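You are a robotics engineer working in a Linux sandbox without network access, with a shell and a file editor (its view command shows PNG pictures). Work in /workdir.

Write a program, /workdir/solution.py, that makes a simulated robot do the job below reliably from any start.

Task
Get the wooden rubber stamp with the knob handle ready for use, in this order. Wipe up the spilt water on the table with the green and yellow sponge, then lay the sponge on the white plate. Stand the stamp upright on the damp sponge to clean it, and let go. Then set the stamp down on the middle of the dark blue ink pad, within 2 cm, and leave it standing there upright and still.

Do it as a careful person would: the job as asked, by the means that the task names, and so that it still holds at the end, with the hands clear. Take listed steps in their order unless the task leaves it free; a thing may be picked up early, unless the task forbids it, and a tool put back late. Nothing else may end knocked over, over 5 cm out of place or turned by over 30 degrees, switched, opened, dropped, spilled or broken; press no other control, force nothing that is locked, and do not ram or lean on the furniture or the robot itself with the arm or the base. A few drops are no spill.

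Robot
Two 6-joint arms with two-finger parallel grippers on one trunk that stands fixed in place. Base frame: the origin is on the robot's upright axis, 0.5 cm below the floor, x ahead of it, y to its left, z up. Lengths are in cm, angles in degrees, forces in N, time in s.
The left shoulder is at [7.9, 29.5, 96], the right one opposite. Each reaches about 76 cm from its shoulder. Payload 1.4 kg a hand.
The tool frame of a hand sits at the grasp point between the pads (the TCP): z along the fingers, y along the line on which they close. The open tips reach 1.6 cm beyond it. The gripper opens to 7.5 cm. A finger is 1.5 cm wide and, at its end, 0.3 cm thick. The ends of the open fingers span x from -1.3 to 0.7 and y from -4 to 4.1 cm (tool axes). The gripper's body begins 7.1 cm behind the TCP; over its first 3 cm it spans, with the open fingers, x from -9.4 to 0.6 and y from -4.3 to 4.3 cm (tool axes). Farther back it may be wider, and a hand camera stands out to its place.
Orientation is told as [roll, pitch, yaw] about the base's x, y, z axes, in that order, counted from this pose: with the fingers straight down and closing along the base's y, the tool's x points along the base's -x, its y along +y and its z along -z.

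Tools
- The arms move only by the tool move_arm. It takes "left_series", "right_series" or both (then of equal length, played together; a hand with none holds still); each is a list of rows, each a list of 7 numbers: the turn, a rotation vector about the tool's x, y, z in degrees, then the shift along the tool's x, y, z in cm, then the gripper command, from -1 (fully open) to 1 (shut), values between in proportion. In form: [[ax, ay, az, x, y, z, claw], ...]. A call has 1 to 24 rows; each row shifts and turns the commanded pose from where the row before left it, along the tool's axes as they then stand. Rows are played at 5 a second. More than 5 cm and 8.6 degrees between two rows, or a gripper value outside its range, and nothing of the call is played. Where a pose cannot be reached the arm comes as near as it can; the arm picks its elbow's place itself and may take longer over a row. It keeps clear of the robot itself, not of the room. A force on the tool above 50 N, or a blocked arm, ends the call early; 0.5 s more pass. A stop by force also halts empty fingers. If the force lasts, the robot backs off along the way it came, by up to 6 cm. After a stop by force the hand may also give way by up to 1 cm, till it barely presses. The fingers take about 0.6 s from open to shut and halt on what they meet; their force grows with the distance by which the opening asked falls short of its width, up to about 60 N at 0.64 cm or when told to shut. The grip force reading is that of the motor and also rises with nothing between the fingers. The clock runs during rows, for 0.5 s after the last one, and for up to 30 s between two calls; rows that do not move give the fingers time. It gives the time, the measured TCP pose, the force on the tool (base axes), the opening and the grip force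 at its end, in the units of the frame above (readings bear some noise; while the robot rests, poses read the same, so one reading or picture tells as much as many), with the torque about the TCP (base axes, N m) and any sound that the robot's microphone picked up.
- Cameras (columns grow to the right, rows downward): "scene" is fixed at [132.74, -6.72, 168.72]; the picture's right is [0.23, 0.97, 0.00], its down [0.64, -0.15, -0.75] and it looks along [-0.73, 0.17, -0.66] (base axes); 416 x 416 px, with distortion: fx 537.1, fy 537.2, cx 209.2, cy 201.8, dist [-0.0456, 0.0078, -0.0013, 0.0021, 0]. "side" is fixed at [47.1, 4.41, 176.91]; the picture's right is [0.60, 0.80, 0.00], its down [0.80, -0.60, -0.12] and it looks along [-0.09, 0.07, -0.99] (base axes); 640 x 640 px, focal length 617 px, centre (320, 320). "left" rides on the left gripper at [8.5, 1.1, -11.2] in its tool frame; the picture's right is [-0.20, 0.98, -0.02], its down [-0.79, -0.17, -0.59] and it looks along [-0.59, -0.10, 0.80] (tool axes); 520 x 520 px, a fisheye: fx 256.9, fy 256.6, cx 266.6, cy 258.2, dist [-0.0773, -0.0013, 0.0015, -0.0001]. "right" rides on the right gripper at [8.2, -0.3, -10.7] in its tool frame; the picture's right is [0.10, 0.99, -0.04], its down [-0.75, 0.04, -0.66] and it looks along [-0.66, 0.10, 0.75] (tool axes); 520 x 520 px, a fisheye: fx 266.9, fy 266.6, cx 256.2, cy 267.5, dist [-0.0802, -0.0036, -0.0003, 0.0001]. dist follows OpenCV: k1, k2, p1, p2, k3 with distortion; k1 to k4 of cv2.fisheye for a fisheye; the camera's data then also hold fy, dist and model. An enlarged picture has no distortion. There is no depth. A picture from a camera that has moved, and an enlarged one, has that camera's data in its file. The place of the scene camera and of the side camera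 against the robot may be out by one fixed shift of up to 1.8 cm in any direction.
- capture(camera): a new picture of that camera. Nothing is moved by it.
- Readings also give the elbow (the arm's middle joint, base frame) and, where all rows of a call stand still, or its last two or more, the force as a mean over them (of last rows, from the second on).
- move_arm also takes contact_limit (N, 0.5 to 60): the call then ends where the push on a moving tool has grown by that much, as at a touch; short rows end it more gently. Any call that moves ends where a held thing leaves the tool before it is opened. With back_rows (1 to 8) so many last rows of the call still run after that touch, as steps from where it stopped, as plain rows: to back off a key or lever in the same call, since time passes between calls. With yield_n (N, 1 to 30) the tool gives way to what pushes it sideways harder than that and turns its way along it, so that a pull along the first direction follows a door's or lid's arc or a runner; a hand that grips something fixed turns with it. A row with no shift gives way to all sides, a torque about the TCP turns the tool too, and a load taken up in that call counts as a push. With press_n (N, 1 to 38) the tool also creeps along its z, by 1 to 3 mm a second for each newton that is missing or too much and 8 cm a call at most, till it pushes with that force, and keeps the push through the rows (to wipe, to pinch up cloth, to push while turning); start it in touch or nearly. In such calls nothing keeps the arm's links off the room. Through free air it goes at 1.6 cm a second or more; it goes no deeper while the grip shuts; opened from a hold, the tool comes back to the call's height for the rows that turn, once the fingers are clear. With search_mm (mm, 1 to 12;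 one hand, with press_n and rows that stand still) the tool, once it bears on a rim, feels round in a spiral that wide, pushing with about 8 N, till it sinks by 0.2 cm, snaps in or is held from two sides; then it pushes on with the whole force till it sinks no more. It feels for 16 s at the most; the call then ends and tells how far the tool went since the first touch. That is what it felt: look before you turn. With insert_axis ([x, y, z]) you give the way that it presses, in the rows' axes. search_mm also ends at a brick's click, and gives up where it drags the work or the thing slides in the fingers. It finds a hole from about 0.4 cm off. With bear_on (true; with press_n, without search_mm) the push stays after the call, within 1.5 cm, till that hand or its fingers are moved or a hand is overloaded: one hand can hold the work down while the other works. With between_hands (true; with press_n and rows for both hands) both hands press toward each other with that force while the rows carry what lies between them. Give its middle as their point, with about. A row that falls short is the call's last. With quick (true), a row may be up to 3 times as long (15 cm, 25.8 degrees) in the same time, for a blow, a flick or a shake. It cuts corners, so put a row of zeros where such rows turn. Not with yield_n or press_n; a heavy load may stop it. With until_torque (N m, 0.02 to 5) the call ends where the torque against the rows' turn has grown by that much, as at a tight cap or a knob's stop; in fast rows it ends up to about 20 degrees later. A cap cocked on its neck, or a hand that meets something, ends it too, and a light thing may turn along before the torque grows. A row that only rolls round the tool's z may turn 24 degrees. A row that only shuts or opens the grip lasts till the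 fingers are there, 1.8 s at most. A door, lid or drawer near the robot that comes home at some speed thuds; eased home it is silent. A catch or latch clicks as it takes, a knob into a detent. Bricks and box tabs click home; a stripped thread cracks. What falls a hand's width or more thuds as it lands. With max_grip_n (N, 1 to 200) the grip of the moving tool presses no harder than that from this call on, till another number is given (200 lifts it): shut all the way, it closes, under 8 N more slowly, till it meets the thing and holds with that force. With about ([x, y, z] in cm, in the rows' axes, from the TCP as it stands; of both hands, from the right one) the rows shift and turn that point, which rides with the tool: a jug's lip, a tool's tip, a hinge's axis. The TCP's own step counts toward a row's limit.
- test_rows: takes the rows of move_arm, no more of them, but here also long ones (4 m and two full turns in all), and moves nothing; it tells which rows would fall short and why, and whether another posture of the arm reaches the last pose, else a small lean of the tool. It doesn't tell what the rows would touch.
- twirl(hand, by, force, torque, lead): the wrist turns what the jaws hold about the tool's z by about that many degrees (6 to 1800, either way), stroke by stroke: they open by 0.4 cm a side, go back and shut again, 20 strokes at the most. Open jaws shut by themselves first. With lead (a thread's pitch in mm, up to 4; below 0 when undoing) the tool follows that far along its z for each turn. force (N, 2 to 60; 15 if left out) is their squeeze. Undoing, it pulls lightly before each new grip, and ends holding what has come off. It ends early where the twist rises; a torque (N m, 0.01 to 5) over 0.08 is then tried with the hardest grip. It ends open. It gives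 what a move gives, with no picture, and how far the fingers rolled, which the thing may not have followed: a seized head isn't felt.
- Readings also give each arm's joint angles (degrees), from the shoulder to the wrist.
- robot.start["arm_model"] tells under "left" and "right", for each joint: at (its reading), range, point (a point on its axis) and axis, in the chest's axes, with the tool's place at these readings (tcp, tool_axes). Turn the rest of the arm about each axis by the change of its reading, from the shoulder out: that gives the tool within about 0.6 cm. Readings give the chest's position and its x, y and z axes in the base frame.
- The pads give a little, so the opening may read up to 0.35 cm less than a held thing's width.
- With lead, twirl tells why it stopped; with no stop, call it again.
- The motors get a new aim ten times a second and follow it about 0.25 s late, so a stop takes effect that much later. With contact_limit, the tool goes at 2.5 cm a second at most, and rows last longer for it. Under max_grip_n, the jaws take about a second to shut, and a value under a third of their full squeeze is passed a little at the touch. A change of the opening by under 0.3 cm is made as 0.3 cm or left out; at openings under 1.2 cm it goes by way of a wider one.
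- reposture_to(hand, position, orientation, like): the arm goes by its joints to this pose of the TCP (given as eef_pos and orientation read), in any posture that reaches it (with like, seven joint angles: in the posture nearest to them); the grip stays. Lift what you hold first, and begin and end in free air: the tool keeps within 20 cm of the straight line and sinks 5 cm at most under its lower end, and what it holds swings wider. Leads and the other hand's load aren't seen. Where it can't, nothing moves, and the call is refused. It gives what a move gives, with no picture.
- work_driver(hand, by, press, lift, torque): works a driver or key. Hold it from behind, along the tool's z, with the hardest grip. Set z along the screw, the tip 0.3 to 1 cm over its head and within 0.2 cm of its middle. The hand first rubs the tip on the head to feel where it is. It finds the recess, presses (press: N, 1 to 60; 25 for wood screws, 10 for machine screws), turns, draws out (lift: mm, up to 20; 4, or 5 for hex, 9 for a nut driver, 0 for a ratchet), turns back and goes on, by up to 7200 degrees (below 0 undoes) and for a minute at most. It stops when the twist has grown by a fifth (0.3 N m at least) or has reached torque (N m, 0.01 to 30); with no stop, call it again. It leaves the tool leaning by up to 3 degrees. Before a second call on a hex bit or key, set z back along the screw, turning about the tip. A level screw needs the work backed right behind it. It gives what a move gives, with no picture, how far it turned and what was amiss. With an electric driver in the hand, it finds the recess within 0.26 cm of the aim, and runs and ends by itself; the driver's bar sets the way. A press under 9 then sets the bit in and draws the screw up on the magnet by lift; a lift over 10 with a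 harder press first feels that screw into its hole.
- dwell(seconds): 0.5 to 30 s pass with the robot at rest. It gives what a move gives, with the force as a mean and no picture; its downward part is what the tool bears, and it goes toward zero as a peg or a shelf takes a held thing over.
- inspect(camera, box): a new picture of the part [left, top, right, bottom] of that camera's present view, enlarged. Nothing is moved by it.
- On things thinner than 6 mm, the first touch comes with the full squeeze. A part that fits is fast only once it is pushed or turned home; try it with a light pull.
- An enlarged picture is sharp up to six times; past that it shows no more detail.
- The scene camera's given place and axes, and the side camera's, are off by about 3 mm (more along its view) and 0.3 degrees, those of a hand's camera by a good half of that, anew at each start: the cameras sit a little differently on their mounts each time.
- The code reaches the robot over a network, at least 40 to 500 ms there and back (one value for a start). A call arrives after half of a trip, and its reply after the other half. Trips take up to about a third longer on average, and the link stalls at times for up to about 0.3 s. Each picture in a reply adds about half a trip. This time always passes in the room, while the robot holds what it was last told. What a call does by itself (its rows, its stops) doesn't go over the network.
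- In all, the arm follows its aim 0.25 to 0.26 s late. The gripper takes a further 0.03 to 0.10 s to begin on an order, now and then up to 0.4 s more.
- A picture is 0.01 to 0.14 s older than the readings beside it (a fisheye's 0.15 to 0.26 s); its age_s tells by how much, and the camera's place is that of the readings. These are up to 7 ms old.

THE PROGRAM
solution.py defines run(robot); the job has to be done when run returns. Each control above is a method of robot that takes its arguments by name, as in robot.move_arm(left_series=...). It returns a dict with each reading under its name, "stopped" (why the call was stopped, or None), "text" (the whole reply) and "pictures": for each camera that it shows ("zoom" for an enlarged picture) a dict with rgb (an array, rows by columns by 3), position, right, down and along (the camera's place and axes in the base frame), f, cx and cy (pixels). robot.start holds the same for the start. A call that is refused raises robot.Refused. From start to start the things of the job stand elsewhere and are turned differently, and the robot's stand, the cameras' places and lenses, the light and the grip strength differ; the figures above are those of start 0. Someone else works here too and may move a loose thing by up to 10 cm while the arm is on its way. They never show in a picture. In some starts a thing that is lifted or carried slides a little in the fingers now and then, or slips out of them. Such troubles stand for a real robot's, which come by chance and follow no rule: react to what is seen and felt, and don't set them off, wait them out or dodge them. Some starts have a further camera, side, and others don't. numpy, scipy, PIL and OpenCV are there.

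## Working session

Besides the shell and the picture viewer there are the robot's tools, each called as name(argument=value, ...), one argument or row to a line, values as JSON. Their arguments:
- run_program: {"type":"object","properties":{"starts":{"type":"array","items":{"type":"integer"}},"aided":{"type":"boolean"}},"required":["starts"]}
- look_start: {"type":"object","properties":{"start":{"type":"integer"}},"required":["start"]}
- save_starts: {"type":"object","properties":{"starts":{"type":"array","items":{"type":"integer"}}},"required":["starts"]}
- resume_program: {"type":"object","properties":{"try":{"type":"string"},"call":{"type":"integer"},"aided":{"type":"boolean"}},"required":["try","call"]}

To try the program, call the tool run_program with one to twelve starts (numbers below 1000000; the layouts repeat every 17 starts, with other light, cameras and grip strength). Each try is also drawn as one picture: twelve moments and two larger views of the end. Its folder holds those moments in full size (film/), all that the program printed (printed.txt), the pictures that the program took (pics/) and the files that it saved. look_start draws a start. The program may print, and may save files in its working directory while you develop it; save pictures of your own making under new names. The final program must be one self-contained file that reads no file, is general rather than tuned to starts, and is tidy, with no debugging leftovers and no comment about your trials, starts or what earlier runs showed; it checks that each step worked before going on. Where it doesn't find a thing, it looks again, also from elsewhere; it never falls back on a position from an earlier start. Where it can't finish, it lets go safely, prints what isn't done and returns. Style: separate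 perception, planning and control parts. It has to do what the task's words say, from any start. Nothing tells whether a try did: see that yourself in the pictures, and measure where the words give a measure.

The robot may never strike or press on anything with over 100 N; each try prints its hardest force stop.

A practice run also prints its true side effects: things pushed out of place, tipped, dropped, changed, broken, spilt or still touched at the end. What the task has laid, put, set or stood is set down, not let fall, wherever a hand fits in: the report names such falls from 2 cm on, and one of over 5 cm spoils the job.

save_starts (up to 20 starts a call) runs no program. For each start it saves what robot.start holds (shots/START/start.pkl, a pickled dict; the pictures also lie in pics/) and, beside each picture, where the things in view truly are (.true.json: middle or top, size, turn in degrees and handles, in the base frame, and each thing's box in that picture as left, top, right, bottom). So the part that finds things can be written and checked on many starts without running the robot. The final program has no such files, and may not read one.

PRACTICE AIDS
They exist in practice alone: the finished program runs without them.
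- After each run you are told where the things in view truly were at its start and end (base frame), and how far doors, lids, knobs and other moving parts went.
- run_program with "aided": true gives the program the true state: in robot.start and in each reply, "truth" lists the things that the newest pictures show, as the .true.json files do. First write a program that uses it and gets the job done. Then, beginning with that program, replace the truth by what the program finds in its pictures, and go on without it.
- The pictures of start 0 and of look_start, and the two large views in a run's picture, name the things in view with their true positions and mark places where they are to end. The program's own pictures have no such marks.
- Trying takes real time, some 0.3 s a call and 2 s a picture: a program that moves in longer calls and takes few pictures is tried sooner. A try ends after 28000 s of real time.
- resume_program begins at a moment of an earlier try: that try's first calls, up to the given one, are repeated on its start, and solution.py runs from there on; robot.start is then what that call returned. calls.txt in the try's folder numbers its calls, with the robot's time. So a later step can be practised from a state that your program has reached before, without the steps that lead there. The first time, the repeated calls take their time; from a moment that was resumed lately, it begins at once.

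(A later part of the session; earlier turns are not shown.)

```bash
cd /workdir && wc -l solution.py && md5sum solution.py && grep -n -i -E "open\(|imwrite|\.save|truth|debug|pickle|print\(|import |trial|start [0-9]" solution.py
```

```text
1922 solution.py
b864c4525b9c55a403eb0b05969cca0e  solution.py
10:from contextlib import suppress
11:from functools import lru_cache
12:from itertools import product
14:import cv2
15:import numpy as np
16:from scipy.spatial import ConvexHull
17:from scipy.spatial.transform import Rotation
858:        former, size, trials = thing.pose, thing.scale, []
867:            for _, pose in sorted(rough, key=lambda trial: -trial[0])[:3]:
872:                    trials.append((agreement(edges), thing.pose, thing.scale))
873:            if any(trial[0] > 0.75 for trial in trials):
875:        _, pose, thing.scale = max(trials, key=lambda trial: trial[0], default=(0, former, size))
876:        thing.known = thing.known or bool(trials)
878:        return bool(trials)
898:        trials = [(0.42, former)]
906:                trials.append((agreement(edges) - surprise, thing.local))
907:                if trials[-1][0] > (0.7 if thing.name == "stamp" else 0.55):
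909:        self.hold(thing, arm, max(trials, key=lambda trial: trial[0])[1])
940:        hand, trials = arm.hand, [(0, np.zeros(6))]
945:            trials.append((sum(e.matched() for e in edges if confirmed([e])), hand.drift))
949:        hand.nudge(max(trials, key=lambda trial: trial[0])[1])
1810:                print(f"Trying again: {mishap}")
1920:            print(f"Stopped: {trouble}. Not done: {', '.join(list(steps)[index:])}.")
1922:    print("Done: the table is dry, the sponge is on the plate and the stamp stands on the ink pad.")
```

```bash
cd /workdir && sed -n 1,520p solution.py
```

```text
"""Wipe up the water, lay the sponge on the plate, clean the stamp on it and ink it.

Lengths are in cm and angles in degrees. Poses are 4 x 4 matrices in the base frame.

Perception finds the things by colour and fits their outlines in all cameras at once, which
also tells where the hand truly is. Planning picks hands, grasps and paths that are within
reach and clear. Control carries them out, looking again before and after every step.
"""

from contextlib import suppress
from functools import lru_cache
from itertools import product

import cv2
import numpy as np
from scipy.spatial import ConvexHull
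from scipy.spatial.transform import Rotation


# ----------------------------------------------------------------------------
# Geometry
# ----------------------------------------------------------------------------

UP = np.array([0.0, 0.0, 1.0])


def unit(v):
    return v / np.maximum(np.linalg.norm(v, axis=-1, keepdims=True), 1e-12)


def frame(position=(0, 0, 0), axes=None):
    """A 4 x 4 pose."""
    pose = np.eye(4)
    pose[:3, 3] = position
    if axes is not None:
        pose[:3, :3] = axes
    return pose


def inverse(pose):
    return frame(-pose[:3, :3].T @ pose[:3, 3], pose[:3, :3].T)


def apply(pose, points):
    return np.asarray(points, float) @ pose[:3, :3].T + pose[:3, 3]


def shifted(pose, shift):
    return frame(pose[:3, 3] + shift, pose[:3, :3])


def turn(vector):
    """The rotation matrix of a rotation vector in degrees."""
    return cv2.Rodrigues(np.radians(np.asarray(vector, float)))[0]


def turn_vector(axes):
    return Rotation.from_matrix(axes).as_rotvec(degrees=True)


def turn_onto(a, b):
    """The least rotation that takes direction a to direction b."""
    axis = np.cross(a, b)
    return turn(unit(axis) * np.degrees(np.arctan2(np.linalg.norm(axis), np.dot(a, b))))


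def level(position, yaw):
    return frame(position, turn([0, 0, yaw]))


def yaw_of(pose):
    return np.degrees(np.arctan2(pose[1, 0], pose[0, 0]))


def tilt_of(pose):
    return np.degrees(np.arccos(np.clip(pose[2, 2], -1, 1)))


def wrap(angle, period=360.0):
    return (angle + period / 2) % period - period / 2


def gap(a, b):
    """Distance and angle between two poses."""
    return (np.linalg.norm(a[:3, 3] - b[:3, 3]),
            np.linalg.norm(turn_vector(a[:3, :3].T @ b[:3, :3])))


def between(a, b, step=3.0, angle=6.0):
    """Poses on the straight way from a (left out) to b."""
    distance, swing = gap(a, b)
    count = max(1, int(np.ceil(max(distance / step, swing / angle))))
    vector = turn_vector(a[:3, :3].T @ b[:3, :3])
    return [frame(a[:3, 3] + s * (b[:3, 3] - a[:3, 3]), a[:3, :3] @ turn(s * vector))
            for s in np.arange(1, count + 1) / count]


class Solid:
    """A convex body."""

    def __init__(self, *rings, colour=None):
        hull = ConvexHull(np.vstack(rings))
        self.points = hull.points[hull.vertices]
        self.faces = np.unique(hull.equations.round(5), axis=0)
        self.colour = colour

    def distance(self, points):
        """A lower bound on the points' distance from the body; below 0 inside."""
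        return (points @ self.faces[:, :3].T + self.faces[:, 3]).max(-1)

    def hides(self, eye, points, margin):
        """Which of the points the body, grown by margin, hides from the eye."""
        start = self.faces[:, :3] @ eye + self.faces[:, 3] - margin
        slope = (points - eye) @ self.faces[:, :3].T + 1e-9
        crossing = -start / slope
        enters = np.where(slope < 0, crossing, 0).max(1)
        leaves = np.where(slope > 0, crossing, 1).min(1)
        return enters < leaves

    def outline(self, eye, spacing):
        """Points along the outline seen from the eye, with its direction at each."""
        along = unit(self.points.mean(0) - eye)
        rays = (self.points - eye) @ turn_onto(along, UP).T
        flat = rays[:, :2] / rays[:, 2:]
        corners = self.points[cv2.convexHull(np.float32(1e3 * flat), returnPoints=False)[:, 0]]
        sides = np.roll(corners, -1, 0) - corners
        ends = np.r_[0, np.cumsum(np.linalg.norm(sides, axis=1))]
        marks = np.arange(spacing / 2, ends[-1], spacing)
        side = np.searchsorted(ends, marks) - 1
        direction = unit(sides[side])
        return corners[side] + direction * (marks - ends[side])[:, None], direction


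def ring(radius, z, count=16):
    angles = np.arange(count) * 2 * np.pi / count
    return np.column_stack([radius * np.cos(angles), radius * np.sin(angles), np.full(count, z)])


def rounded(length, width, radius, z):
    """The rim of a rectangle with round corners."""
    arc = ring(radius, z, 12)[:4] + [length / 2 - radius, width / 2 - radius, 0]
    return np.vstack([arc * [a, b, 1] for a, b in product((1, -1), repeat=2)])


def grid(xs, ys, zs):
    return np.array(list(product(xs, ys, zs)), float)


# ----------------------------------------------------------------------------
# Shapes. A thing's frame sits in the middle of its underside, x along its length.
# ----------------------------------------------------------------------------

SPONGE_SIZE = np.array([9.5, 6.5, 3.2])
PAD_HEIGHT = 1.4
PLATE_RADIUS, PLATE_HEIGHT, PLATE_WELL = 8.6, 1.95, 0.6
KNOB_RADIUS, KNOB_HEIGHT, STAMP_HEIGHT = 1.5, 6.0, 7.9
TABLE_HEIGHT = 76.0  # nominal; it is measured at each start

SHAPES = {
    "sponge": [
        Solid(rounded(9.5, 6.5, 0.9, 2.45), rounded(9.5, 6.5, 0.9, 3.0),
              rounded(9.2, 6.2, 0.8, 3.2), colour="green"),
        Solid(rounded(9.2, 6.2, 0.8, 0), rounded(9.5, 6.5, 0.9, 0.2),
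              rounded(9.5, 6.5, 0.9, 2.45), colour="yellow")],
    "plate": [
        Solid(ring(5, 0), ring(PLATE_RADIUS, PLATE_HEIGHT - 0.1, 72), colour="white")],
    "pad": [
        Solid(rounded(9.5, 6.5, 0.2, 0), rounded(10, 7, 0.3, 0.3), rounded(10, 7, 0.3, 0.8),
              rounded(8.8, 5.8, 0.1, PAD_HEIGHT), colour="navy")],
    "stamp": [
        Solid(rounded(5, 2.6, 0.05, 0), rounded(5.4, 3, 0.15, 0.55), rounded(5.4, 3, 0.15, 2.05),
              colour="brown"),
        Solid(ring(0.8, 2.2), ring(0.6, 4.1), colour="dark"),
        Solid(ring(0.6, 4.1), ring(KNOB_RADIUS, KNOB_HEIGHT), ring(1.3, 7.4),
              [[0, 0, STAMP_HEIGHT]], colour="dark")],
}

# The ways in which a thing can lie, as a turn from its proper stance, which comes first.
STANCES = {
    "sponge": [(0, 0, 0), (180, 0, 0)],
    "plate": [(0, 0, 0)],
    "pad": [(0, 0, 0)],
    "stamp": [(0, 0, 0), (90, 0, 0), (-90, 0, 0), (0, 105, 0), (0, -105, 0)],
}

SHELF = np.array([[-10, -43, 79.5], [15, 43, 85.0]])  # the robot's plate that carries the arms
HAND_BOXES = [((-1.5, -4.5, -4), (1, 4.5, 1.6)), ((-9.6, -7.3, -11), (1, 7.3, -3.5)),
              ((0, -2, -14), (11, 2, -9.5))]  # fingers, body and camera, in the tool frame
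TRUNK = [Solid(grid(*SHELF.T)), Solid(grid((-9, -2), (-3.5, 3.5), (85, 150)))]


@lru_cache(None)
def gripper_shape(opening):
    """The fingers' ends, their roots, the body and the motor, in the tool frame."""
    h = opening / 2
    knuckle = grid((-6, 0.6), (h, h + 2), [-3.5])
    end = np.vstack([grid((-0.9, 0.6), (h, h + 0.35), [1.6]), knuckle])
    root = np.vstack([grid((-9.4, 0.6), (h, h + 3.5), (-4.7, -7)), knuckle])
    return [Solid(end), Solid(end * [1, -1, 1]), Solid(root), Solid(root * [1, -1, 1]),
            Solid(grid((-9.6, 0.6), (-4.5, 4.5), (-5.7, -10.5))),
            Solid(grid((-7.6, -1.2), (-3.2, 3.2), (-10, -21)))]


def link_shape(a, b, radius):
    """A prism round the line from a to b."""
    way = unit(b - a)
    rim = ring(radius, 0, 8) @ turn_onto(UP, way).T
    return Solid(rim + a - 0.7 * radius * way, rim + b + 0.7 * radius * way)


# ----------------------------------------------------------------------------
# Kinematics
# ----------------------------------------------------------------------------

def angle_about(axis, a, b):
    """Signed angles from a to b about axis, for stacks of vectors."""
    return np.degrees(np.arctan2(np.sum(axis * np.cross(a, b), -1), np.sum(a * b, -1)))


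class Kinematics:
    """An arm with an upright first joint, three parallel ones and a two-joint wrist."""

    JOINTS = [0, 1, 3, 4, 5, 6]

    def __init__(self, model, chest):
        self.at = np.array(model["at"])[self.JOINTS]
        self.limits = np.array(model["range"])[self.JOINTS]
        self.limits[0] = (-82, 82)  # farther round, the forearm would meet the trunk
        self.points = apply(chest, np.array(model["point"])[self.JOINTS])
        self.axes = unit(np.array(model["axis"])[self.JOINTS] @ chest[:3, :3].T)
        self.twists = np.zeros((6, 4, 4))
        self.twists[:, :3, :3] = np.cross(np.eye(3), self.axes[:, None])
        self.twists[:, :3, 3] = np.cross(self.points, self.axes)
        attitude = Rotation.from_matrix(np.transpose(model["tool_axes"])).as_matrix()
        self.tool = chest @ frame(model["tcp"], attitude)
        self.base = self.points[0]
        crossing = self.points[5] + self.axes[5] * (
            (self.points[4] - self.points[5]) @ self.axes[5])
        self.crossing = apply(inverse(self.tool), crossing)
        self.outward = np.cross(self.axes[1], UP)
        plane = np.column_stack([self.outward, UP]) @ [1, 1j]
        self.links = np.diff((np.vstack([self.points[:4], crossing]) - self.base) @ plane)

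    def forward(self, angles):
        """The tool's pose, and the joints' places and axes, for a set of angles or a stack."""
        moved, places, axes = np.eye(4), [], []
        changes = np.radians(angles - self.at).T[..., None, None]
        for point, axis, twist, change in zip(self.points, self.axes, self.twists, changes):
            moved = moved @ (np.eye(4) + np.sin(change) * twist
                             + (1 - np.cos(change)) * (twist @ twist))
            places.append(moved[..., :3, :3] @ point + moved[..., :3, 3])
            axes.append(moved[..., :3, :3] @ axis)
        return moved @ self.tool, np.array(places), np.array(axes)

    def solve(self, poses, offsets):
        """Joint readings for a stack of poses, and the degrees left to the nearest limit."""
        spin = poses[:, :3, :3] @ self.tool[:3, :3].T
        crossing = poses[:, :3, 3] + poses[:, :3, :3] @ self.crossing - self.base
        outward = unit(crossing * [1, 1, 0])
        pitch_axis = np.cross(UP, outward)
        roll_axis = spin @ self.axes[5]
        side = np.sign(np.cross(self.axes[1], self.axes[5]) @ self.axes[4])
        yaw_axis = side * unit(np.cross(pitch_axis, roll_axis))
        pitch = wrap(angle_about(pitch_axis, outward, yaw_axis)
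                     - angle_about(self.axes[1], self.outward, self.axes[4]))
        root, upper, fore, hand = self.links
        wrist = (np.sum(crossing * outward, 1) + 1j * crossing[:, 2]
                 - root - hand * np.exp(-1j * np.radians(pitch)))
        cosine = (abs(wrist) ** 2 - abs(upper) ** 2 - abs(fore) ** 2) / (2 * abs(upper * fore))
        bend = np.exp(-1j * np.arccos(np.clip(cosine, -1, 1)))
        shoulder = -np.angle(wrist / (abs(upper) + abs(fore) * bend) / upper, deg=True)
        elbow = -np.angle(bend * upper / fore, deg=True)
        angles = self.at - offsets + np.column_stack([
            angle_about(self.axes[0], self.outward, outward),
            shoulder,
            elbow,
            pitch - shoulder - elbow,
            angle_about(yaw_axis, pitch_axis, roll_axis)
            - angle_about(self.axes[4], self.axes[1], self.axes[5]),
            angle_about(roll_axis, yaw_axis, spin @ self.axes[4])])
        middle = self.limits.mean(1)
        angles = middle + wrap(angles - middle)
        spare = np.minimum(angles - self.limits[:, 0], self.limits[:, 1] - angles).min(1)
        straight = np.where(cosine < 1, -np.angle(bend, deg=True), 100 * (1 - cosine))
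        return angles, np.minimum(spare, (straight - 20) / 2)


# ----------------------------------------------------------------------------
# Perception: pictures and colours
# ----------------------------------------------------------------------------

# A tone is (light, red, blue): logarithms of a colour, taken against the table's colour.
TONE = np.array([[1 / 3, 1 / 3, 1 / 3], [1, -1, 0], [-0.5, -0.5, 1]], np.float32)

# For each colour: the test on a tone, and how the tone changes on entering it.
COLOURS = {
    "green": (lambda light, red, blue: red < -0.25, (-0.2, -1, 0)),
    "yellow": (lambda light, red, blue: (blue < -0.28) & (abs(red - 0.04) < 0.15), (0, 0, -1)),
    "navy": (lambda light, red, blue: (blue > 0.3) & (light < -0.4), (-0.5, 0, 0.7)),
    "brown": (lambda light, red, blue: (red > 0.12) & (red > -0.3 * blue) & (light < -0.15),
              (-0.3, 1.5, -0.3)),
    "dark": (lambda light, red, blue: (light < -0.6) & (red > -0.05), (-1, 0, 0)),
    "white": (lambda light, red, blue: (blue > 0.05) & (light > -0.6), (1.5, 0, 3)),
}


def has_colour(colour, tone):
    return COLOURS[colour][0](*np.moveaxis(tone, -1, 0))


def blur(image, sigma):
    return cv2.GaussianBlur(np.float32(image), (0, 0), sigma)


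def disc(radius):
    return cv2.getStructuringElement(cv2.MORPH_ELLIPSE, (2 * int(round(radius)) + 1,) * 2)


def doubt(shift=0, swing=0, growth=0, lever=(0, 0, 0), axes=np.eye(3)):
    """Columns of likely changes: shift, rotation vector and relative growth.

    The swing is about these axes, through a pivot from which the origin lies at lever.
    """
    columns = np.diag(np.r_[np.ones(3) * shift, 0, 0, 0, growth])
    columns[3:6, 3:6] = axes * swing
    columns[:3, 3:6] = np.cross(np.radians(columns[3:6, 3:6]), lever).T
    return columns[:, columns.any(0)]


class Estimate:
    """An uncertain pose and size, in the base frame or relative to a parent."""

    def __init__(self, pose, spread=doubt(), parent=None):
        self.scale = 1.0
        self.reset(pose, spread, parent)

    def reset(self, pose, spread=doubt(), parent=None):
        self.prior, self.size, self.spread, self.parent = pose, self.scale, spread, parent
        self.local = pose
        self.drift = np.zeros(spread.shape[1])
        self.variance = np.eye(len(self.drift))

    def nudge(self, step):
        self.drift = self.drift + step
        change = self.spread @ self.drift
        self.local = frame(self.prior[:3, 3] + change[:3], turn(change[3:6]) @ self.prior[:3, :3])
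        self.scale = self.size * (1 + change[6])

    @property
    def pose(self):
        return self.parent.pose @ self.local if self.parent else self.local

    @property
    def place(self):
        return self.pose[:3, 3]

    def chain(self):
        return [self] + (self.parent.chain() if self.parent else [])


class Thing(Estimate):
    """One of the job's things.

    known: it has been found; sure: its pose was confirmed, and no picture since is against it.
    """

    def __init__(self, name):
        super().__init__(np.eye(4))
        self.name, self.parts = name, SHAPES[name]
        self.points = np.vstack([part.points for part in self.parts])
        self.middle = UP * (PLATE_WELL if name == "plate" else self.points[:, 2].max()) / 2
        self.known = self.sure = False

    @property
    def centre(self):
        return apply(self.pose, self.middle)

    @property
    def top(self):
        """The middle of the surface on which it bears other things."""
        return self.centre + self.middle

    @property
    def lowest(self):
        return apply(self.pose, self.points)[:, 2].min()

    @property
    def fallen(self):
        return self.name == "stamp" and tilt_of(self.pose) > 35

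    def settled(self, pose, ground):
        """The stable pose, on level ground at that height, that is nearest to this one."""
        ups = [pose[:3, :3] @ turn(stance)[2] for stance in STANCES[self.name]]
        axes = turn_onto(max(ups, key=lambda up: up[2]), UP) @ pose[:3, :3]
        place = apply(pose, self.middle) - axes @ self.middle
        return frame([*place[:2], ground - (self.points @ axes[2]).min()], axes)

    def rests_on(self, point, radius):
        """Whether it stands level on that point, its middle within the radius."""
        tilt = tilt_of(self.pose)
        return ((tilt < 10 if self.name == "stamp" else abs(wrap(tilt, 180)) < 10)
                and abs(self.lowest - point[2]) < 1.0
                and np.linalg.norm((self.centre - point)[:2]) < radius)


def camera_pose(data):
    axes = np.column_stack([data["right"], data["down"], data["along"]])
    return frame(data["position"], Rotation.from_matrix(axes).as_matrix())


class Picture:
    """A picture with its lens and the estimate of its camera's pose."""

    def __init__(self, data, camera, wood=None):
        self.rgb = np.float32(data["rgb"])
        self.camera, self.wood = camera, wood
        self.focal = np.array([data["f"], data.get("fy", data["f"])])
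        self.centre = np.array([data["cx"], data["cy"]]) - 0.5
        self.fisheye = data.get("model") == "fisheye"
        self.dist = np.asarray(data.get("dist", np.zeros(5)), float)

    @property
    def eye(self):
        return self.camera.place

    def pixels(self, points):
        """Where points of the base frame show in the picture."""
        x, y, z = np.moveaxis(apply(inverse(self.camera.pose), points), -1, 0)
        if self.fisheye:
            radius = np.maximum(np.hypot(x, y), 1e-9)
            angle = np.arctan2(radius, z)
            gain = angle * np.polyval([*self.dist[3::-1], 1], np.minimum(angle, 1.25) ** 2) / radius
            flat = [x * gain, y * gain]
        else:
            x, y = x / np.maximum(z, 0.1), y / np.maximum(z, 0.1)
            square = np.minimum(x * x + y * y, 1.5)
            k1, k2, p1, p2, k3 = self.dist
            gain = np.polyval([k3, k2, k1, 1], square) + 2 * (p1 * y + p2 * x)
            flat = [x * gain + p2 * square, y * gain + p1 * square]
        return np.stack(flat, -1) * self.focal + self.centre

    def rays(self, pixels):
        """Directions in the camera's axes."""
        flat = (np.reshape(pixels, (-1, 1, 2)) - self.centre) / self.focal
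        lens = cv2.fisheye if self.fisheye else cv2
        flat = lens.undistortPoints(flat, np.eye(3), self.dist)[:, 0]
        return unit(np.column_stack([flat, np.ones(len(flat))]))

    def covers(self, pixels):
        size = np.array(self.rgb.shape[1::-1])
        inside = np.all((pixels > 1) & (pixels < size - 2), -1)
        if self.fisheye:
            inside &= np.linalg.norm(pixels - self.centre, axis=-1) < 0.47 * size[0]
        return inside

    def colours(self, pixels, sigma=0):
        """The colours at a two-dimensional array of pixels."""
        return cv2.remap(blur(self.rgb, sigma) if sigma else self.rgb, np.float32(pixels), None,
                         cv2.INTER_LINEAR, borderMode=cv2.BORDER_REPLICATE)

    def tones(self, colours):
        return np.log((colours + 6) / (self.wood + 6)) @ TONE.T

    def density(self, point):
        """Pixels to a cm at that point."""
        return self.focal[0] / np.linalg.norm(point - self.eye)

    def learn_wood(self, points):
        """Takes the table's colour from points that mostly lie on bare table."""
        pixels = self.pixels(points)
        pixels = pixels[self.covers(pixels)]
        colours = self.colours(pixels[None])[0] if len(pixels) > 20 else self.rgb.reshape(-1, 3)
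        colours = colours[colours.sum(1) >= 0.6 * np.percentile(colours.sum(1), 85)]
        blue = np.log(colours + 6) @ TONE[2]
        self.wood = np.median(colours[blue <= np.percentile(blue, 25) + 0.05], 0)


class Chart:
    """A level grid of square cells; rows run along x and columns along y."""

    def __init__(self, low, high, cell):
        self.low, self.cell = np.array(low[:2], float), cell
        axes = [np.arange(a, b, cell) for a, b in zip(low[:2], high[:2])]
        self.places = np.stack(np.meshgrid(*axes, indexing="ij"), -1)

    def points(self, z):
        return np.dstack([self.places, np.full(self.places.shape[:2], z)])

    def tones(self, picture, z):
        """The picture laid onto the plane at height z, and which cells it covers."""
        points = self.points(z)
        pixels = picture.pixels(points)
        sigma = 0.25 * self.cell * picture.density(points.mean((0, 1)))
        return picture.tones(picture.colours(pixels, sigma)), picture.covers(pixels)

    def read(self, layer, points):
        cells = np.round((np.asarray(points)[..., :2] - self.low) / self.cell).astype(int)
        cells = np.clip(cells, 0, np.array(layer.shape[:2]) - 1)
        return layer[cells[..., 0], cells[..., 1]]


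# ----------------------------------------------------------------------------
# Perception: outlines and fitting
# ----------------------------------------------------------------------------

class Edges:
    """The pieces of a thing's outline found in one picture.

    screens are (solid, pose, margin) that may hide it; reach is the search range in cm.
    """

    def __init__(self, picture, thing, screens, reach):
        self.picture, self.thing = picture, thing
        pose, eye = thing.pose, picture.eye
        self.density = picture.density(pose[:3, 3])
        own_eye = apply(inverse(pose), eye) / thing.scale
        points, normals = [np.zeros((0, 3))], [np.zeros((0, 3))]
        self.expected = 0
        for part in thing.parts:
            marks, ways = part.outline(own_eye, 0.3 if thing.name == "stamp" else 0.6)
```

run_program(
  starts=[408,409,410,412,413,415,416,418,420,421,423,424],
)

```text
start 408: the program ran to its end; ended at 216 s after 212 calls; force stops 0; side effects: none; picture: runs/019_start408/film.png
truly, at the start (base frame, cm): sponge middle [41.7, -2.6, 78.1]; side plate middle [66.9, 4.4, 77.4], turned 18.0 degrees; rubber stamp middle [51.0, 8.8, 80.4], turned 69.0 degrees; ink pad middle [57.5, 28.9, 77.2], turned -173.0 degrees; pedestal pen drawer middle [35.2, 35.4, 55.3], slid to 5.59 (shut 0.0, open 38.0); television remote three button middle [60.0, 54.9, 79.0], slid to -0.0 (shut 0.0, open 0.2); loan scanner middle [38.7, 58.9, 93.7], turned -39.0 degrees; television remote back button middle [62.0, 53.9, 79.0], slid to -0.0 (shut 0.0, open 0.2); loan scanner return button middle [48.8, 65.2, 82.2], slid to -0.0 (shut 0.0, open 0.3); television remote one button middle [61.1, 57.2, 79.0], slid to -0.0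 (shut 0.0, open 0.2); air conditioner remote turbo button middle [68.1, 48.7, 79.0], slid to -0.0 (shut 0.0, open 0.2)
truly, at the end (base frame, cm): sponge middle [67.2, 4.6, 78.7]; side plate middle [66.9, 4.4, 77.4], turned 18.0 degrees; rubber stamp middle [57.7, 28.7, 81.8], turned 90.0 degrees; ink pad middle [57.5, 29.0, 77.2], turned -174.0 degrees; loan scanner middle [38.7, 58.9, 93.7], turned -39.0 degrees
truly, parts that move: pedestal pen drawer slides from 0 (shut) to 380 (open) mm: 55.9 at the start, 55.9 to 55.9 on the way, 55.9 at the end; television remote three button slides from 0 (shut) to 2 (open) mm: -0 at the start, -0 to -0 on the way, -0 at the end; television remote back button slides from 0 (shut) to 2 (open) mm: -0 at the start, -0 to -0 on the way, -0 at the end; loan scanner return button slides from 0 (shut) to 3 (open) mm: -0 at the start, -0 to -0 on the way, -0 at the end; television remote one button slides from 0 (shut) to 2 (open) mm: -0 at the start, -0 to -0 on the way, -0 at the end; air conditioner remote turbo button slides from 0 (shut) to 2 (open) mm: -0 at the start, -0 to -0 on the way, -0 at the end; pedestal bindery drawer slides from 0 (shut) to 380 (open) mm: 69.1 at the start, 69.1 to 69.1 on the way, 69.1 at the end; label printer print button slides from 0 (shut) to 3 (open) mm: -0 at the start, -0 to -0 on the way, -0 at the end
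Done: the table is dry, the sponge is on the plate and the stamp stands on the ink pad.

start 409: the program ran to its end; ended at 238 s after 272 calls; force stops 0; side effects: none; picture: runs/019_start409/film.png
truly, at the start (base frame, cm): sponge middle [35.5, 0.1, 77.0]; side plate middle [57.6, -19.7, 76.3], turned -49.0 degrees; rubber stamp middle [42.5, 26.2, 79.3], turned 31.0 degrees; ink pad middle [66.9, 22.6, 76.0], turned 18.0 degrees
truly, at the end (base frame, cm): sponge middle [64.4, -15.9, 77.6]; side plate middle [65.0, -16.0, 76.3], turned -49.0 degrees; rubber stamp middle [67.0, 22.7, 80.7], turned 50.0 degrees; ink pad middle [66.9, 22.6, 76.0], turned 18.0 degrees
truly, parts that move: television remote three button slides from 0 (shut) to 2 (open) mm: -0 at the start, -0 to -0 on the way, -0 at the end; television remote back button slides from 0 (shut) to 2 (open) mm: -0 at the start, -0 to -0 on the way, -0 at the end; television remote one button slides from 0 (shut) to 2 (open) mm: -0 at the start, -0 to -0 on the way, -0 at the end; pedestal pen drawer slides from 0 (shut) to 380 (open) mm: 0 at the start, 0 to 0 on the way, 0 at the end; loan scanner return button slides from 0 (shut) to 3 (open) mm: -0 at the start, -0 to -0 on the way, -0 at the end; label printer print button slides from 0 (shut) to 3 (open) mm: -0 at the start, -0 to -0 on the way, -0 at the end; loan scanner lend button slides from 0 (shut) to 3 (open) mm: -0 at the start, -0 to -0 on the way, -0 at the end; label printer lid turns from 0 (shut) to 100 (open) degrees: -0 at the start, -0 to -0 on the way, -0 at the end
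Done: the table is dry, the sponge is on the plate and the stamp stands on the ink pad.

start 410: the program ran to its end; ended at 266 s after 264 calls; force stops 0; side effects: none; picture: runs/019_start410/film.png
truly, at the start (base frame, cm): sponge middle [29.1, 3.2, 77.0]; side plate middle [58.6, -18.3, 76.3], turned -65.0 degrees; rubber stamp middle [55.5, 22.4, 79.3], turned 35.0 degrees; ink pad middle [71.1, 12.0, 76.1], turned 53.0 degrees
truly, at the end (base frame, cm): sponge middle [58.5, -18.0, 77.6]; side plate middle [58.6, -18.3, 76.3], turned -65.0 degrees; rubber stamp middle [71.2, 12.3, 80.7], turned -10.0 degrees; ink pad middle [71.1, 12.0, 76.1], turned 53.0 degrees
truly, parts that move: pedestal pen drawer slides from 0 (shut) to 380 (open) mm: 71.5 at the start, 71.5 to 71.5 on the way, 71.5 at the end; television remote three button slides from 0 (shut) to 2 (open) mm: -0 at the start, -0 to -0 on the way, -0 at the end; television remote back button slides from 0 (shut) to 2 (open) mm: -0 at the start, -0 to -0 on the way, -0 at the end; air conditioner remote turbo button slides from 0 (shut) to 2 (open) mm: -0 at the start, -0 to -0 on the way, -0 at the end; label printer print button slides from 0 (shut) to 3 (open) mm: -0 at the start, -0 to -0 on the way, -0 at the end; air conditioner remote cooler button slides from 0 (shut) to 2 (open) mm: -0 at the start, -0 to -0 on the way, -0 at the end; air conditioner remote eco button slides from 0 (shut) to 2 (open) mm: -0 at the start, -0 to -0 on the way, -0 at the end; television remote two button slides from 0 (shut) to 2 (open) mm: -0 at the start, -0 to -0 on the way, -0 at the end
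Done: the table is dry, the sponge is on the plate and the stamp stands on the ink pad.

start 412: the program ran to its end; ended at 260 s after 319 calls; force stops 0; side effects: none; picture: runs/019_start412/film.png
truly, at the start (base frame, cm): sponge middle [45.7, 16.4, 76.7]; side plate middle [60.7, -15.4, 76.1], turned -128.0 degrees; rubber stamp middle [56.0, 31.1, 79.1], turned 25.0 degrees; ink pad middle [67.5, 3.6, 75.8], turned -58.0 degrees
truly, at the end (base frame, cm): sponge middle [60.3, -15.6, 77.4]; side plate middle [60.7, -15.4, 76.1], turned -128.0 degrees; rubber stamp middle [67.4, 4.0, 80.5], turned -19.0 degrees; ink pad middle [67.7, 3.7, 75.8], turned -57.0 degrees
truly, parts that move: pedestal pen drawer slides from 0 (shut) to 380 (open) mm: 0 at the start, 0 to 0 on the way, 0 at the end; television remote back button slides from 0 (shut) to 2 (open) mm: -0 at the start, -0 to -0 on the way, -0 at the end; television remote three button slides from 0 (shut) to 2 (open) mm: -0 at the start, -0 to -0 on the way, -0 at the end; label printer print button slides from 0 (shut) to 3 (open) mm: -0 at the start, -0 to -0 on the way, -0 at the end; television remote two button slides from 0 (shut) to 2 (open) mm: -0 at the start, -0 to -0 on the way, -0 at the end; television remote one button slides from 0 (shut) to 2 (open) mm: -0 at the start, -0 to -0 on the way, -0 at the end; air conditioner remote turbo button slides from 0 (shut) to 2 (open) mm: -0 at the start, -0 to -0 on the way, -0 at the end; television remote mute button slides from 0 (shut) to 2 (open) mm: -0 at the start, -0 to -0 on the way, -0 at the end
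Done: the table is dry, the sponge is on the plate and the stamp stands on the ink pad.

start 413: the program ran to its end; ended at 298 s after 250 calls; force stops 0; side effects: none; picture: runs/019_start413/film.png
truly, at the start (base frame, cm): sponge middle [31.7, 4.3, 77.1]; side plate middle [58.3, -12.7, 76.5], turned 172.0 degrees; rubber stamp middle [56.3, 27.3, 79.4], turned 43.0 degrees; ink pad middle [57.5, 19.1, 76.2], turned 35.0 degrees
truly, at the end (base frame, cm): sponge middle [58.3, -13.0, 77.7]; side plate middle [58.1, -12.5, 76.5], turned 173.0 degrees; rubber stamp middle [57.7, 18.9, 80.8], turned -29.0 degrees; ink pad middle [57.5, 19.1, 76.2], turned 35.0 degrees
truly, parts that move: label printer print button slides from 0 (shut) to 3 (open) mm: -0 at the start, -0 to -0 on the way, -0 at the end; label printer lid turns from 0 (shut) to 100 (open) degrees: -0 at the start, -0 to -0 on the way, -0 at the end; loan scanner return button slides from 0 (shut) to 3 (open) mm: -0 at the start, -0 to -0 on the way, -0 at the end; pedestal pen drawer slides from 0 (shut) to 380 (open) mm: 0 at the start, 0 to 0 on the way, 0 at the end; loan scanner lend button slides from 0 (shut) to 3 (open) mm: -0 at the start, -0 to -0 on the way, -0 at the end; television remote back button slides from 0 (shut) to 2 (open) mm: -0 at the start, -0 to -0 on the way, -0 at the end; television remote three button slides from 0 (shut) to 2 (open) mm: -0 at the start, -0 to -0 on the way, -0 at the end; television remote two button slides from 0 (shut) to 2 (open) mm: -0 at the start, -0 to -0 on the way, -0 at the end
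Trying again: the stamp has slipped
Done: the table is dry, the sponge is on the plate and the stamp stands on the ink pad.

start 415: the program ran to its end; ended at 280 s after 303 calls; force stops 0; side effects: none; picture: runs/019_start415/film.png
truly, at the start (base frame, cm): sponge middle [31.6, -8.0, 78.5]; side plate middle [46.3, -20.6, 77.9], turned -6.0 degrees; rubber stamp middle [29.8, 9.1, 80.8], turned 27.0 degrees; ink pad middle [52.2, 16.6, 77.6], turned 121.0 degrees
truly, at the end (base frame, cm): sponge middle [46.8, -20.6, 79.1]; side plate middle [46.6, -20.6, 77.9], turned -7.0 degrees; rubber stamp middle [52.7, 16.4, 82.2], turned 10.0 degrees; ink pad middle [52.4, 16.5, 77.6], turned 121.0 degrees; loan scanner middle [45.1, 51.8, 94.1], turned -51.0 degrees; loan scanner return button middle [56.3, 55.7, 82.6], slid to -0.0 (shut 0.0, open 0.3); loan scanner lend button middle [51.3, 61.9, 82.6], slid to -0.0 (shut 0.0, open 0.3)
truly, parts that move: loan scanner return button slides from 0 (shut) to 3 (open) mm: -0 at the start, -0 to -0 on the way, -0 at the end; loan scanner lend button slides from 0 (shut) to 3 (open) mm: -0 at the start, -0 to -0 on the way, -0 at the end; pedestal pen drawer slides from 0 (shut) to 380 (open) mm: 41.9 at the start, 41.9 to 41.9 on the way, 41.9 at the end; pedestal bindery drawer slides from 0 (shut) to 380 (open) mm: 0 at the start, 0 to 0 on the way, 0 at the end; label printer print button slides from 0 (shut) to 3 (open) mm: -0 at the start, -0 to -0 on the way, -0 at the end; air conditioner remote turbo button slides from 0 (shut) to 2 (open) mm: -0 at the start, -0 to -0 on the way, -0 at the end; label printer lid turns from 0 (shut) to 100 (open) degrees: -0 at the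 start, -0 to -0 on the way, -0 at the end; television remote back button slides from 0 (shut) to 2 (open) mm: -0 at the start, -0 to -0 on the way, -0 at the end
Done: the table is dry, the sponge is on the plate and the stamp stands on the ink pad.

start 416: the program ran to its end; ended at 172 s after 213 calls; force stops 0; side effects: none; picture: runs/019_start416/film.png
truly, at the start (base frame, cm): sponge middle [32.3, 0.6, 78.5]; side plate middle [47.0, -13.9, 77.8], turned -129.0 degrees; rubber stamp middle [50.3, 24.4, 80.8], turned 57.0 degrees; ink pad middle [57.0, 5.8, 77.5], turned 120.0 degrees; television remote three button middle [62.3, 48.6, 79.4], slid to -0.0 (shut 0.0, open 0.2); television remote back button middle [63.9, 46.9, 79.4], slid to -0.0 (shut 0.0, open 0.2); loan scanner middle [44.7, 54.2, 94.1], turned -46.0 degrees; loan scanner return button middle [55.5, 59.1, 82.5], slid to -0.0 (shut 0.0, open 0.3); television remote one button middle [64.2, 50.4, 79.4], slid to -0.0 (shut 0.0, open 0.2); television remote two button middle [65.8, 48.8, 79.4], slid to -0.0 (shut 0.0, open 0.2)
truly, at the end (base frame, cm): sponge middle [47.2, -14.0, 79.1]; side plate middle [47.3, -13.8, 77.8], turned -129.0 degrees; rubber stamp middle [56.8, 6.1, 82.2], turned 41.0 degrees; ink pad middle [57.0, 5.8, 77.5], turned 120.0 degrees
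truly, parts that move: television remote three button slides from 0 (shut) to 2 (open) mm: -0 at the start, -0 to -0 on the way, -0 at the end; television remote back button slides from 0 (shut) to 2 (open) mm: -0 at the start, -0 to -0 on the way, -0 at the end; loan scanner return button slides from 0 (shut) to 3 (open) mm: -0 at the start, -0 to -0 on the way, -0 at the end; television remote one button slides from 0 (shut) to 2 (open) mm: -0 at the start, -0 to -0 on the way, -0 at the end; television remote two button slides from 0 (shut) to 2 (open) mm: -0 at the start, -0 to -0 on the way, -0 at the end; pedestal pen drawer slides from 0 (shut) to 380 (open) mm: 45.1 at the start, 45.1 to 45.1 on the way, 45.1 at the end; label printer lid turns from 0 (shut) to 100 (open) degrees: -0 at the start, -0 to -0 on the way, -0 at the end; loan scanner lend button slides from 0 (shut) to 3 (open) mm: -0 at the start, -0 to -0 on the way, -0 at the end
Done: the table is dry, the sponge is on the plate and the stamp stands on the ink pad.

start 418: the program ran to its end; ended at 220 s after 213 calls; force stops 0; side effects: none; picture: runs/019_start418/film.png
truly, at the start (base frame, cm): sponge middle [37.1, 5.7, 77.6]; side plate middle [49.3, -19.9, 76.9], turned 148.0 degrees; rubber stamp middle [41.7, 18.4, 79.9], turned 23.0 degrees; ink pad middle [57.9, 15.7, 76.7], turned -66.0 degrees; loan scanner middle [44.6, 55.0, 93.2], turned -49.0 degrees; loan scanner return button middle [55.7, 59.2, 81.7], slid to -0.0 (shut 0.0, open 0.3); air conditioner remote middle [70.6, 38.7, 77.2], turned -30.0 degrees
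truly, at the end (base frame, cm): sponge middle [49.3, -19.9, 78.2]; side plate middle [49.3, -19.9, 76.9], turned 148.0 degrees; rubber stamp middle [58.3, 15.8, 81.3], turned 31.0 degrees; ink pad middle [58.0, 15.7, 76.7], turned -66.0 degrees
truly, parts that move: loan scanner return button slides from 0 (shut) to 3 (open) mm: -0 at the start, -0 to -0 on the way, -0 at the end; label printer print button slides from 0 (shut) to 3 (open) mm: -0 at the start, -0 to -0 on the way, -0 at the end; air conditioner remote turbo button slides from 0 (shut) to 2 (open) mm: -0 at the start, -0 to -0 on the way, -0 at the end; air conditioner remote eco button slides from 0 (shut) to 2 (open) mm: -0 at the start, -0 to -0 on the way, -0 at the end; air conditioner remote cooler button slides from 0 (shut) to 2 (open) mm: -0 at the start, -0 to -0 on the way, -0 at the end; label printer lid turns from 0 (shut) to 100 (open) degrees: -0 at the start, -0 to -0 on the way, -0 at the end; air conditioner remote warmer button slides from 0 (shut) to 2 (open) mm: -0 at the start, -0 to -0 on the way, -0 at the end; air conditioner remote power button slides from 0 (shut) to 2 (open) mm: -0 at the start, -0 to -0 on the way, -0 at the end
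Done: the table is dry, the sponge is on the plate and the stamp stands on the ink pad.

start 420: the program ran to its end; ended at 186 s after 220 calls; force stops 0; side effects: none; picture: runs/019_start420/film.png
truly, at the start (base frame, cm): sponge middle [27.4, 7.8, 78.3]; side plate middle [57.5, -11.9, 77.6], turned -133.0 degrees; rubber stamp middle [42.5, 28.1, 80.6], turned 50.0 degrees; ink pad middle [55.6, 30.2, 77.4], turned 32.0 degrees; loan scanner middle [41.7, 59.2, 93.9], turned -43.0 degrees
truly, at the end (base frame, cm): sponge middle [57.7, -12.0, 78.9]; side plate middle [57.5, -11.9, 77.6], turned -133.0 degrees; rubber stamp middle [56.3, 30.5, 82.0], turned 50.0 degrees; ink pad middle [55.7, 30.2, 77.4], turned 32.0 degrees
truly, parts that move: pedestal pen drawer slides from 0 (shut) to 380 (open) mm: 65.8 at the start, 65.8 to 65.8 on the way, 65.8 at the end; television remote three button slides from 0 (shut) to 2 (open) mm: -0 at the start, -0 to -0 on the way, -0 at the end; television remote back button slides from 0 (shut) to 2 (open) mm: -0 at the start, -0 to -0 on the way, -0 at the end; air conditioner remote turbo button slides from 0 (shut) to 2 (open) mm: -0 at the start, -0 to -0 on the way, -0 at the end; television remote two button slides from 0 (shut) to 2 (open) mm: -0 at the start, -0 to -0 on the way, -0 at the end; television remote one button slides from 0 (shut) to 2 (open) mm: -0 at the start, -0 to -0 on the way, -0 at the end; loan scanner return button slides from 0 (shut) to 3 (open) mm: -0 at the start, -0 to -0 on the way, -0 at the end; air conditioner remote cooler button slides from 0 (shut) to 2 (open) mm: -0 at the start, -0 to -0 on the way, -0 at the end
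Done: the table is dry, the sponge is on the plate and the stamp stands on the ink pad.

start 421: the program ran to its end; ended at 127 s after 113 calls; force stops 0; side effects: sponge tipped; sponge was laid on the spill, not wiped over it; picture: runs/019_start421/film.png
truly, at the start (base frame, cm): sponge middle [38.6, 1.9, 77.9]; side plate middle [65.5, -11.9, 77.2], turned -146.0 degrees; rubber stamp middle [53.6, 21.1, 80.2], turned 44.0 degrees; ink pad middle [57.7, 7.2, 76.9], turned -168.0 degrees
truly, at the end (base frame, cm): sponge middle [39.0, 2.5, 79.5]; side plate middle [65.5, -11.9, 77.2], turned -146.0 degrees; rubber stamp middle [53.6, 21.1, 80.2], turned 44.0 degrees; ink pad middle [57.7, 7.2, 76.9], turned -168.0 degrees
truly, parts that move: pedestal pen drawer slides from 0 (shut) to 380 (open) mm: 0 at the start, 0 to 0 on the way, 0 at the end
Trying again: the fingers have missed the sponge
Stopped: I can't find the sponge. Not done: wipe up the water, lay the sponge on the plate, stand the stamp on the sponge, stand the stamp on the ink pad, check the result.

start 423: the program ran to its end; ended at 252 s after 318 calls; force stops 0; side effects: none; picture: runs/019_start423/film.png
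truly, at the start (base frame, cm): sponge middle [54.9, 8.7, 76.8]; side plate middle [21.9, -6.8, 76.1], turned 20.0 degrees; rubber stamp middle [69.5, -9.0, 79.1], turned -23.0 degrees; ink pad middle [47.0, -17.4, 75.9], turned 115.0 degrees; pencil middle [47.2, -39.7, 75.5], turned -132.0 degrees; pencil middle [43.0, -42.8, 75.5], turned -131.0 degrees; bookplate card middle [25.5, -47.4, 75.2], turned -128.0 degrees
truly, at the end (base frame, cm): sponge middle [21.9, -6.9, 77.4]; side plate middle [21.9, -6.8, 76.1], turned 20.0 degrees; rubber stamp middle [47.2, -17.3, 80.5], turned -20.0 degrees; ink pad middle [47.0, -17.4, 75.9], turned 115.0 degrees; bookplate card middle [25.5, -47.4, 75.2], turned -128.0 degrees; library book middle [-1.9, -46.1, 76.4], turned -38.0 degrees; staple strip middle [21.7, -57.8, 75.5], turned -128.0 degrees; pencil middle [43.0, -42.8, 75.5], turned -131.0 degrees; staple strip middle [20.4, -59.6, 75.5], turned -128.0 degrees; pencil middle [47.2, -39.7, 75.5], turned -132.0 degrees; pencil middle [43.9, -51.5, 75.5], turned -137.0 degrees; cockled book middle [11.8, -67.9, 76.6], turned -126.0 degrees
truly, parts that move: air conditioner remote turbo button slides from 0 (shut) to 2 (open) mm: -0 at the start, -0 to -0 on the way, -0 at the end; television remote two button slides from 0 (shut) to 2 (open) mm: -0 at the start, -0 to -0 on the way, -0 at the end; air conditioner remote cooler button slides from 0 (shut) to 2 (open) mm: -0 at the start, -0 to -0 on the way, -0 at the end; television remote one button slides from 0 (shut) to 2 (open) mm: -0 at the start, -0 to -0 on the way, -0 at the end; label printer print button slides from 0 (shut) to 3 (open) mm: -0 at the start, -0 to -0 on the way, -0 at the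 end; air conditioner remote eco button slides from 0 (shut) to 2 (open) mm: -0 at the start, -0 to -0 on the way, -0 at the end; air conditioner remote warmer button slides from 0 (shut) to 2 (open) mm: -0 at the start, -0 to -0 on the way, -0 at the end; air conditioner remote power button slides from 0 (shut) to 2 (open) mm: -0 at the start, -0 to -0 on the way, -0 at the end
Done: the table is dry, the sponge is on the plate and the stamp stands on the ink pad.

start 424: the program ran to its end; ended at 178 s after 217 calls; force stops 0; side effects: none; picture: runs/019_start424/film.png
truly, at the start (base frame, cm): sponge middle [37.5, 8.7, 78.1]; side plate middle [51.2, -10.2, 77.4], turned 38.0 degrees; rubber stamp middle [51.6, 25.6, 80.4], turned 33.0 degrees; ink pad middle [63.5, 17.4, 77.1], turned -154.0 degrees; loan scanner middle [45.5, 55.8, 93.7], turned -42.0 degrees; television remote three button middle [63.5, 50.1, 79.0], slid to -0.0 (shut 0.0, open 0.2); television remote back button middle [65.4, 48.8, 79.0], slid to -0.0 (shut 0.0, open 0.2); loan scanner return button middle [55.9, 61.5, 82.1], slid to -0.0 (shut 0.0, open 0.3); television remote one button middle [65.0, 52.2, 79.0], slid to -0.0 (shut 0.0, open 0.2); loan scanner lend button middle [49.9, 66.8, 82.1], slid to -0.0 (shut 0.0, open 0.3)
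truly, at the end (base frame, cm): sponge middle [51.5, -10.3, 78.7]; side plate middle [51.4, -10.3, 77.4], turned 38.0 degrees; rubber stamp middle [63.8, 17.4, 81.8], turned 31.0 degrees; ink pad middle [63.5, 17.4, 77.1], turned -154.0 degrees
truly, parts that move: television remote three button slides from 0 (shut) to 2 (open) mm: -0 at the start, -0 to -0 on the way, -0 at the end; television remote back button slides from 0 (shut) to 2 (open) mm: -0 at the start, -0 to -0 on the way, -0 at the end; loan scanner return button slides from 0 (shut) to 3 (open) mm: -0 at the start, -0 to -0 on the way, -0 at the end; television remote one button slides from 0 (shut) to 2 (open) mm: -0 at the start, -0 to -0 on the way, -0 at the end; loan scanner lend button slides from 0 (shut) to 3 (open) mm: -0 at the start, -0 to -0 on the way, -0 at the end; pedestal pen drawer slides from 0 (shut) to 380 (open) mm: 50.4 at the start, 50.4 to 50.4 on the way, 50.4 at the end; television remote two button slides from 0 (shut) to 2 (open) mm: -0 at the start, -0 to -0 on the way, -0 at the end; television remote mute button slides from 0 (shut) to 2 (open) mm: -0 at the start, -0 to -0 on the way, -0 at the end
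Done: the table is dry, the sponge is on the plate and the stamp stands on the ink pad.
```

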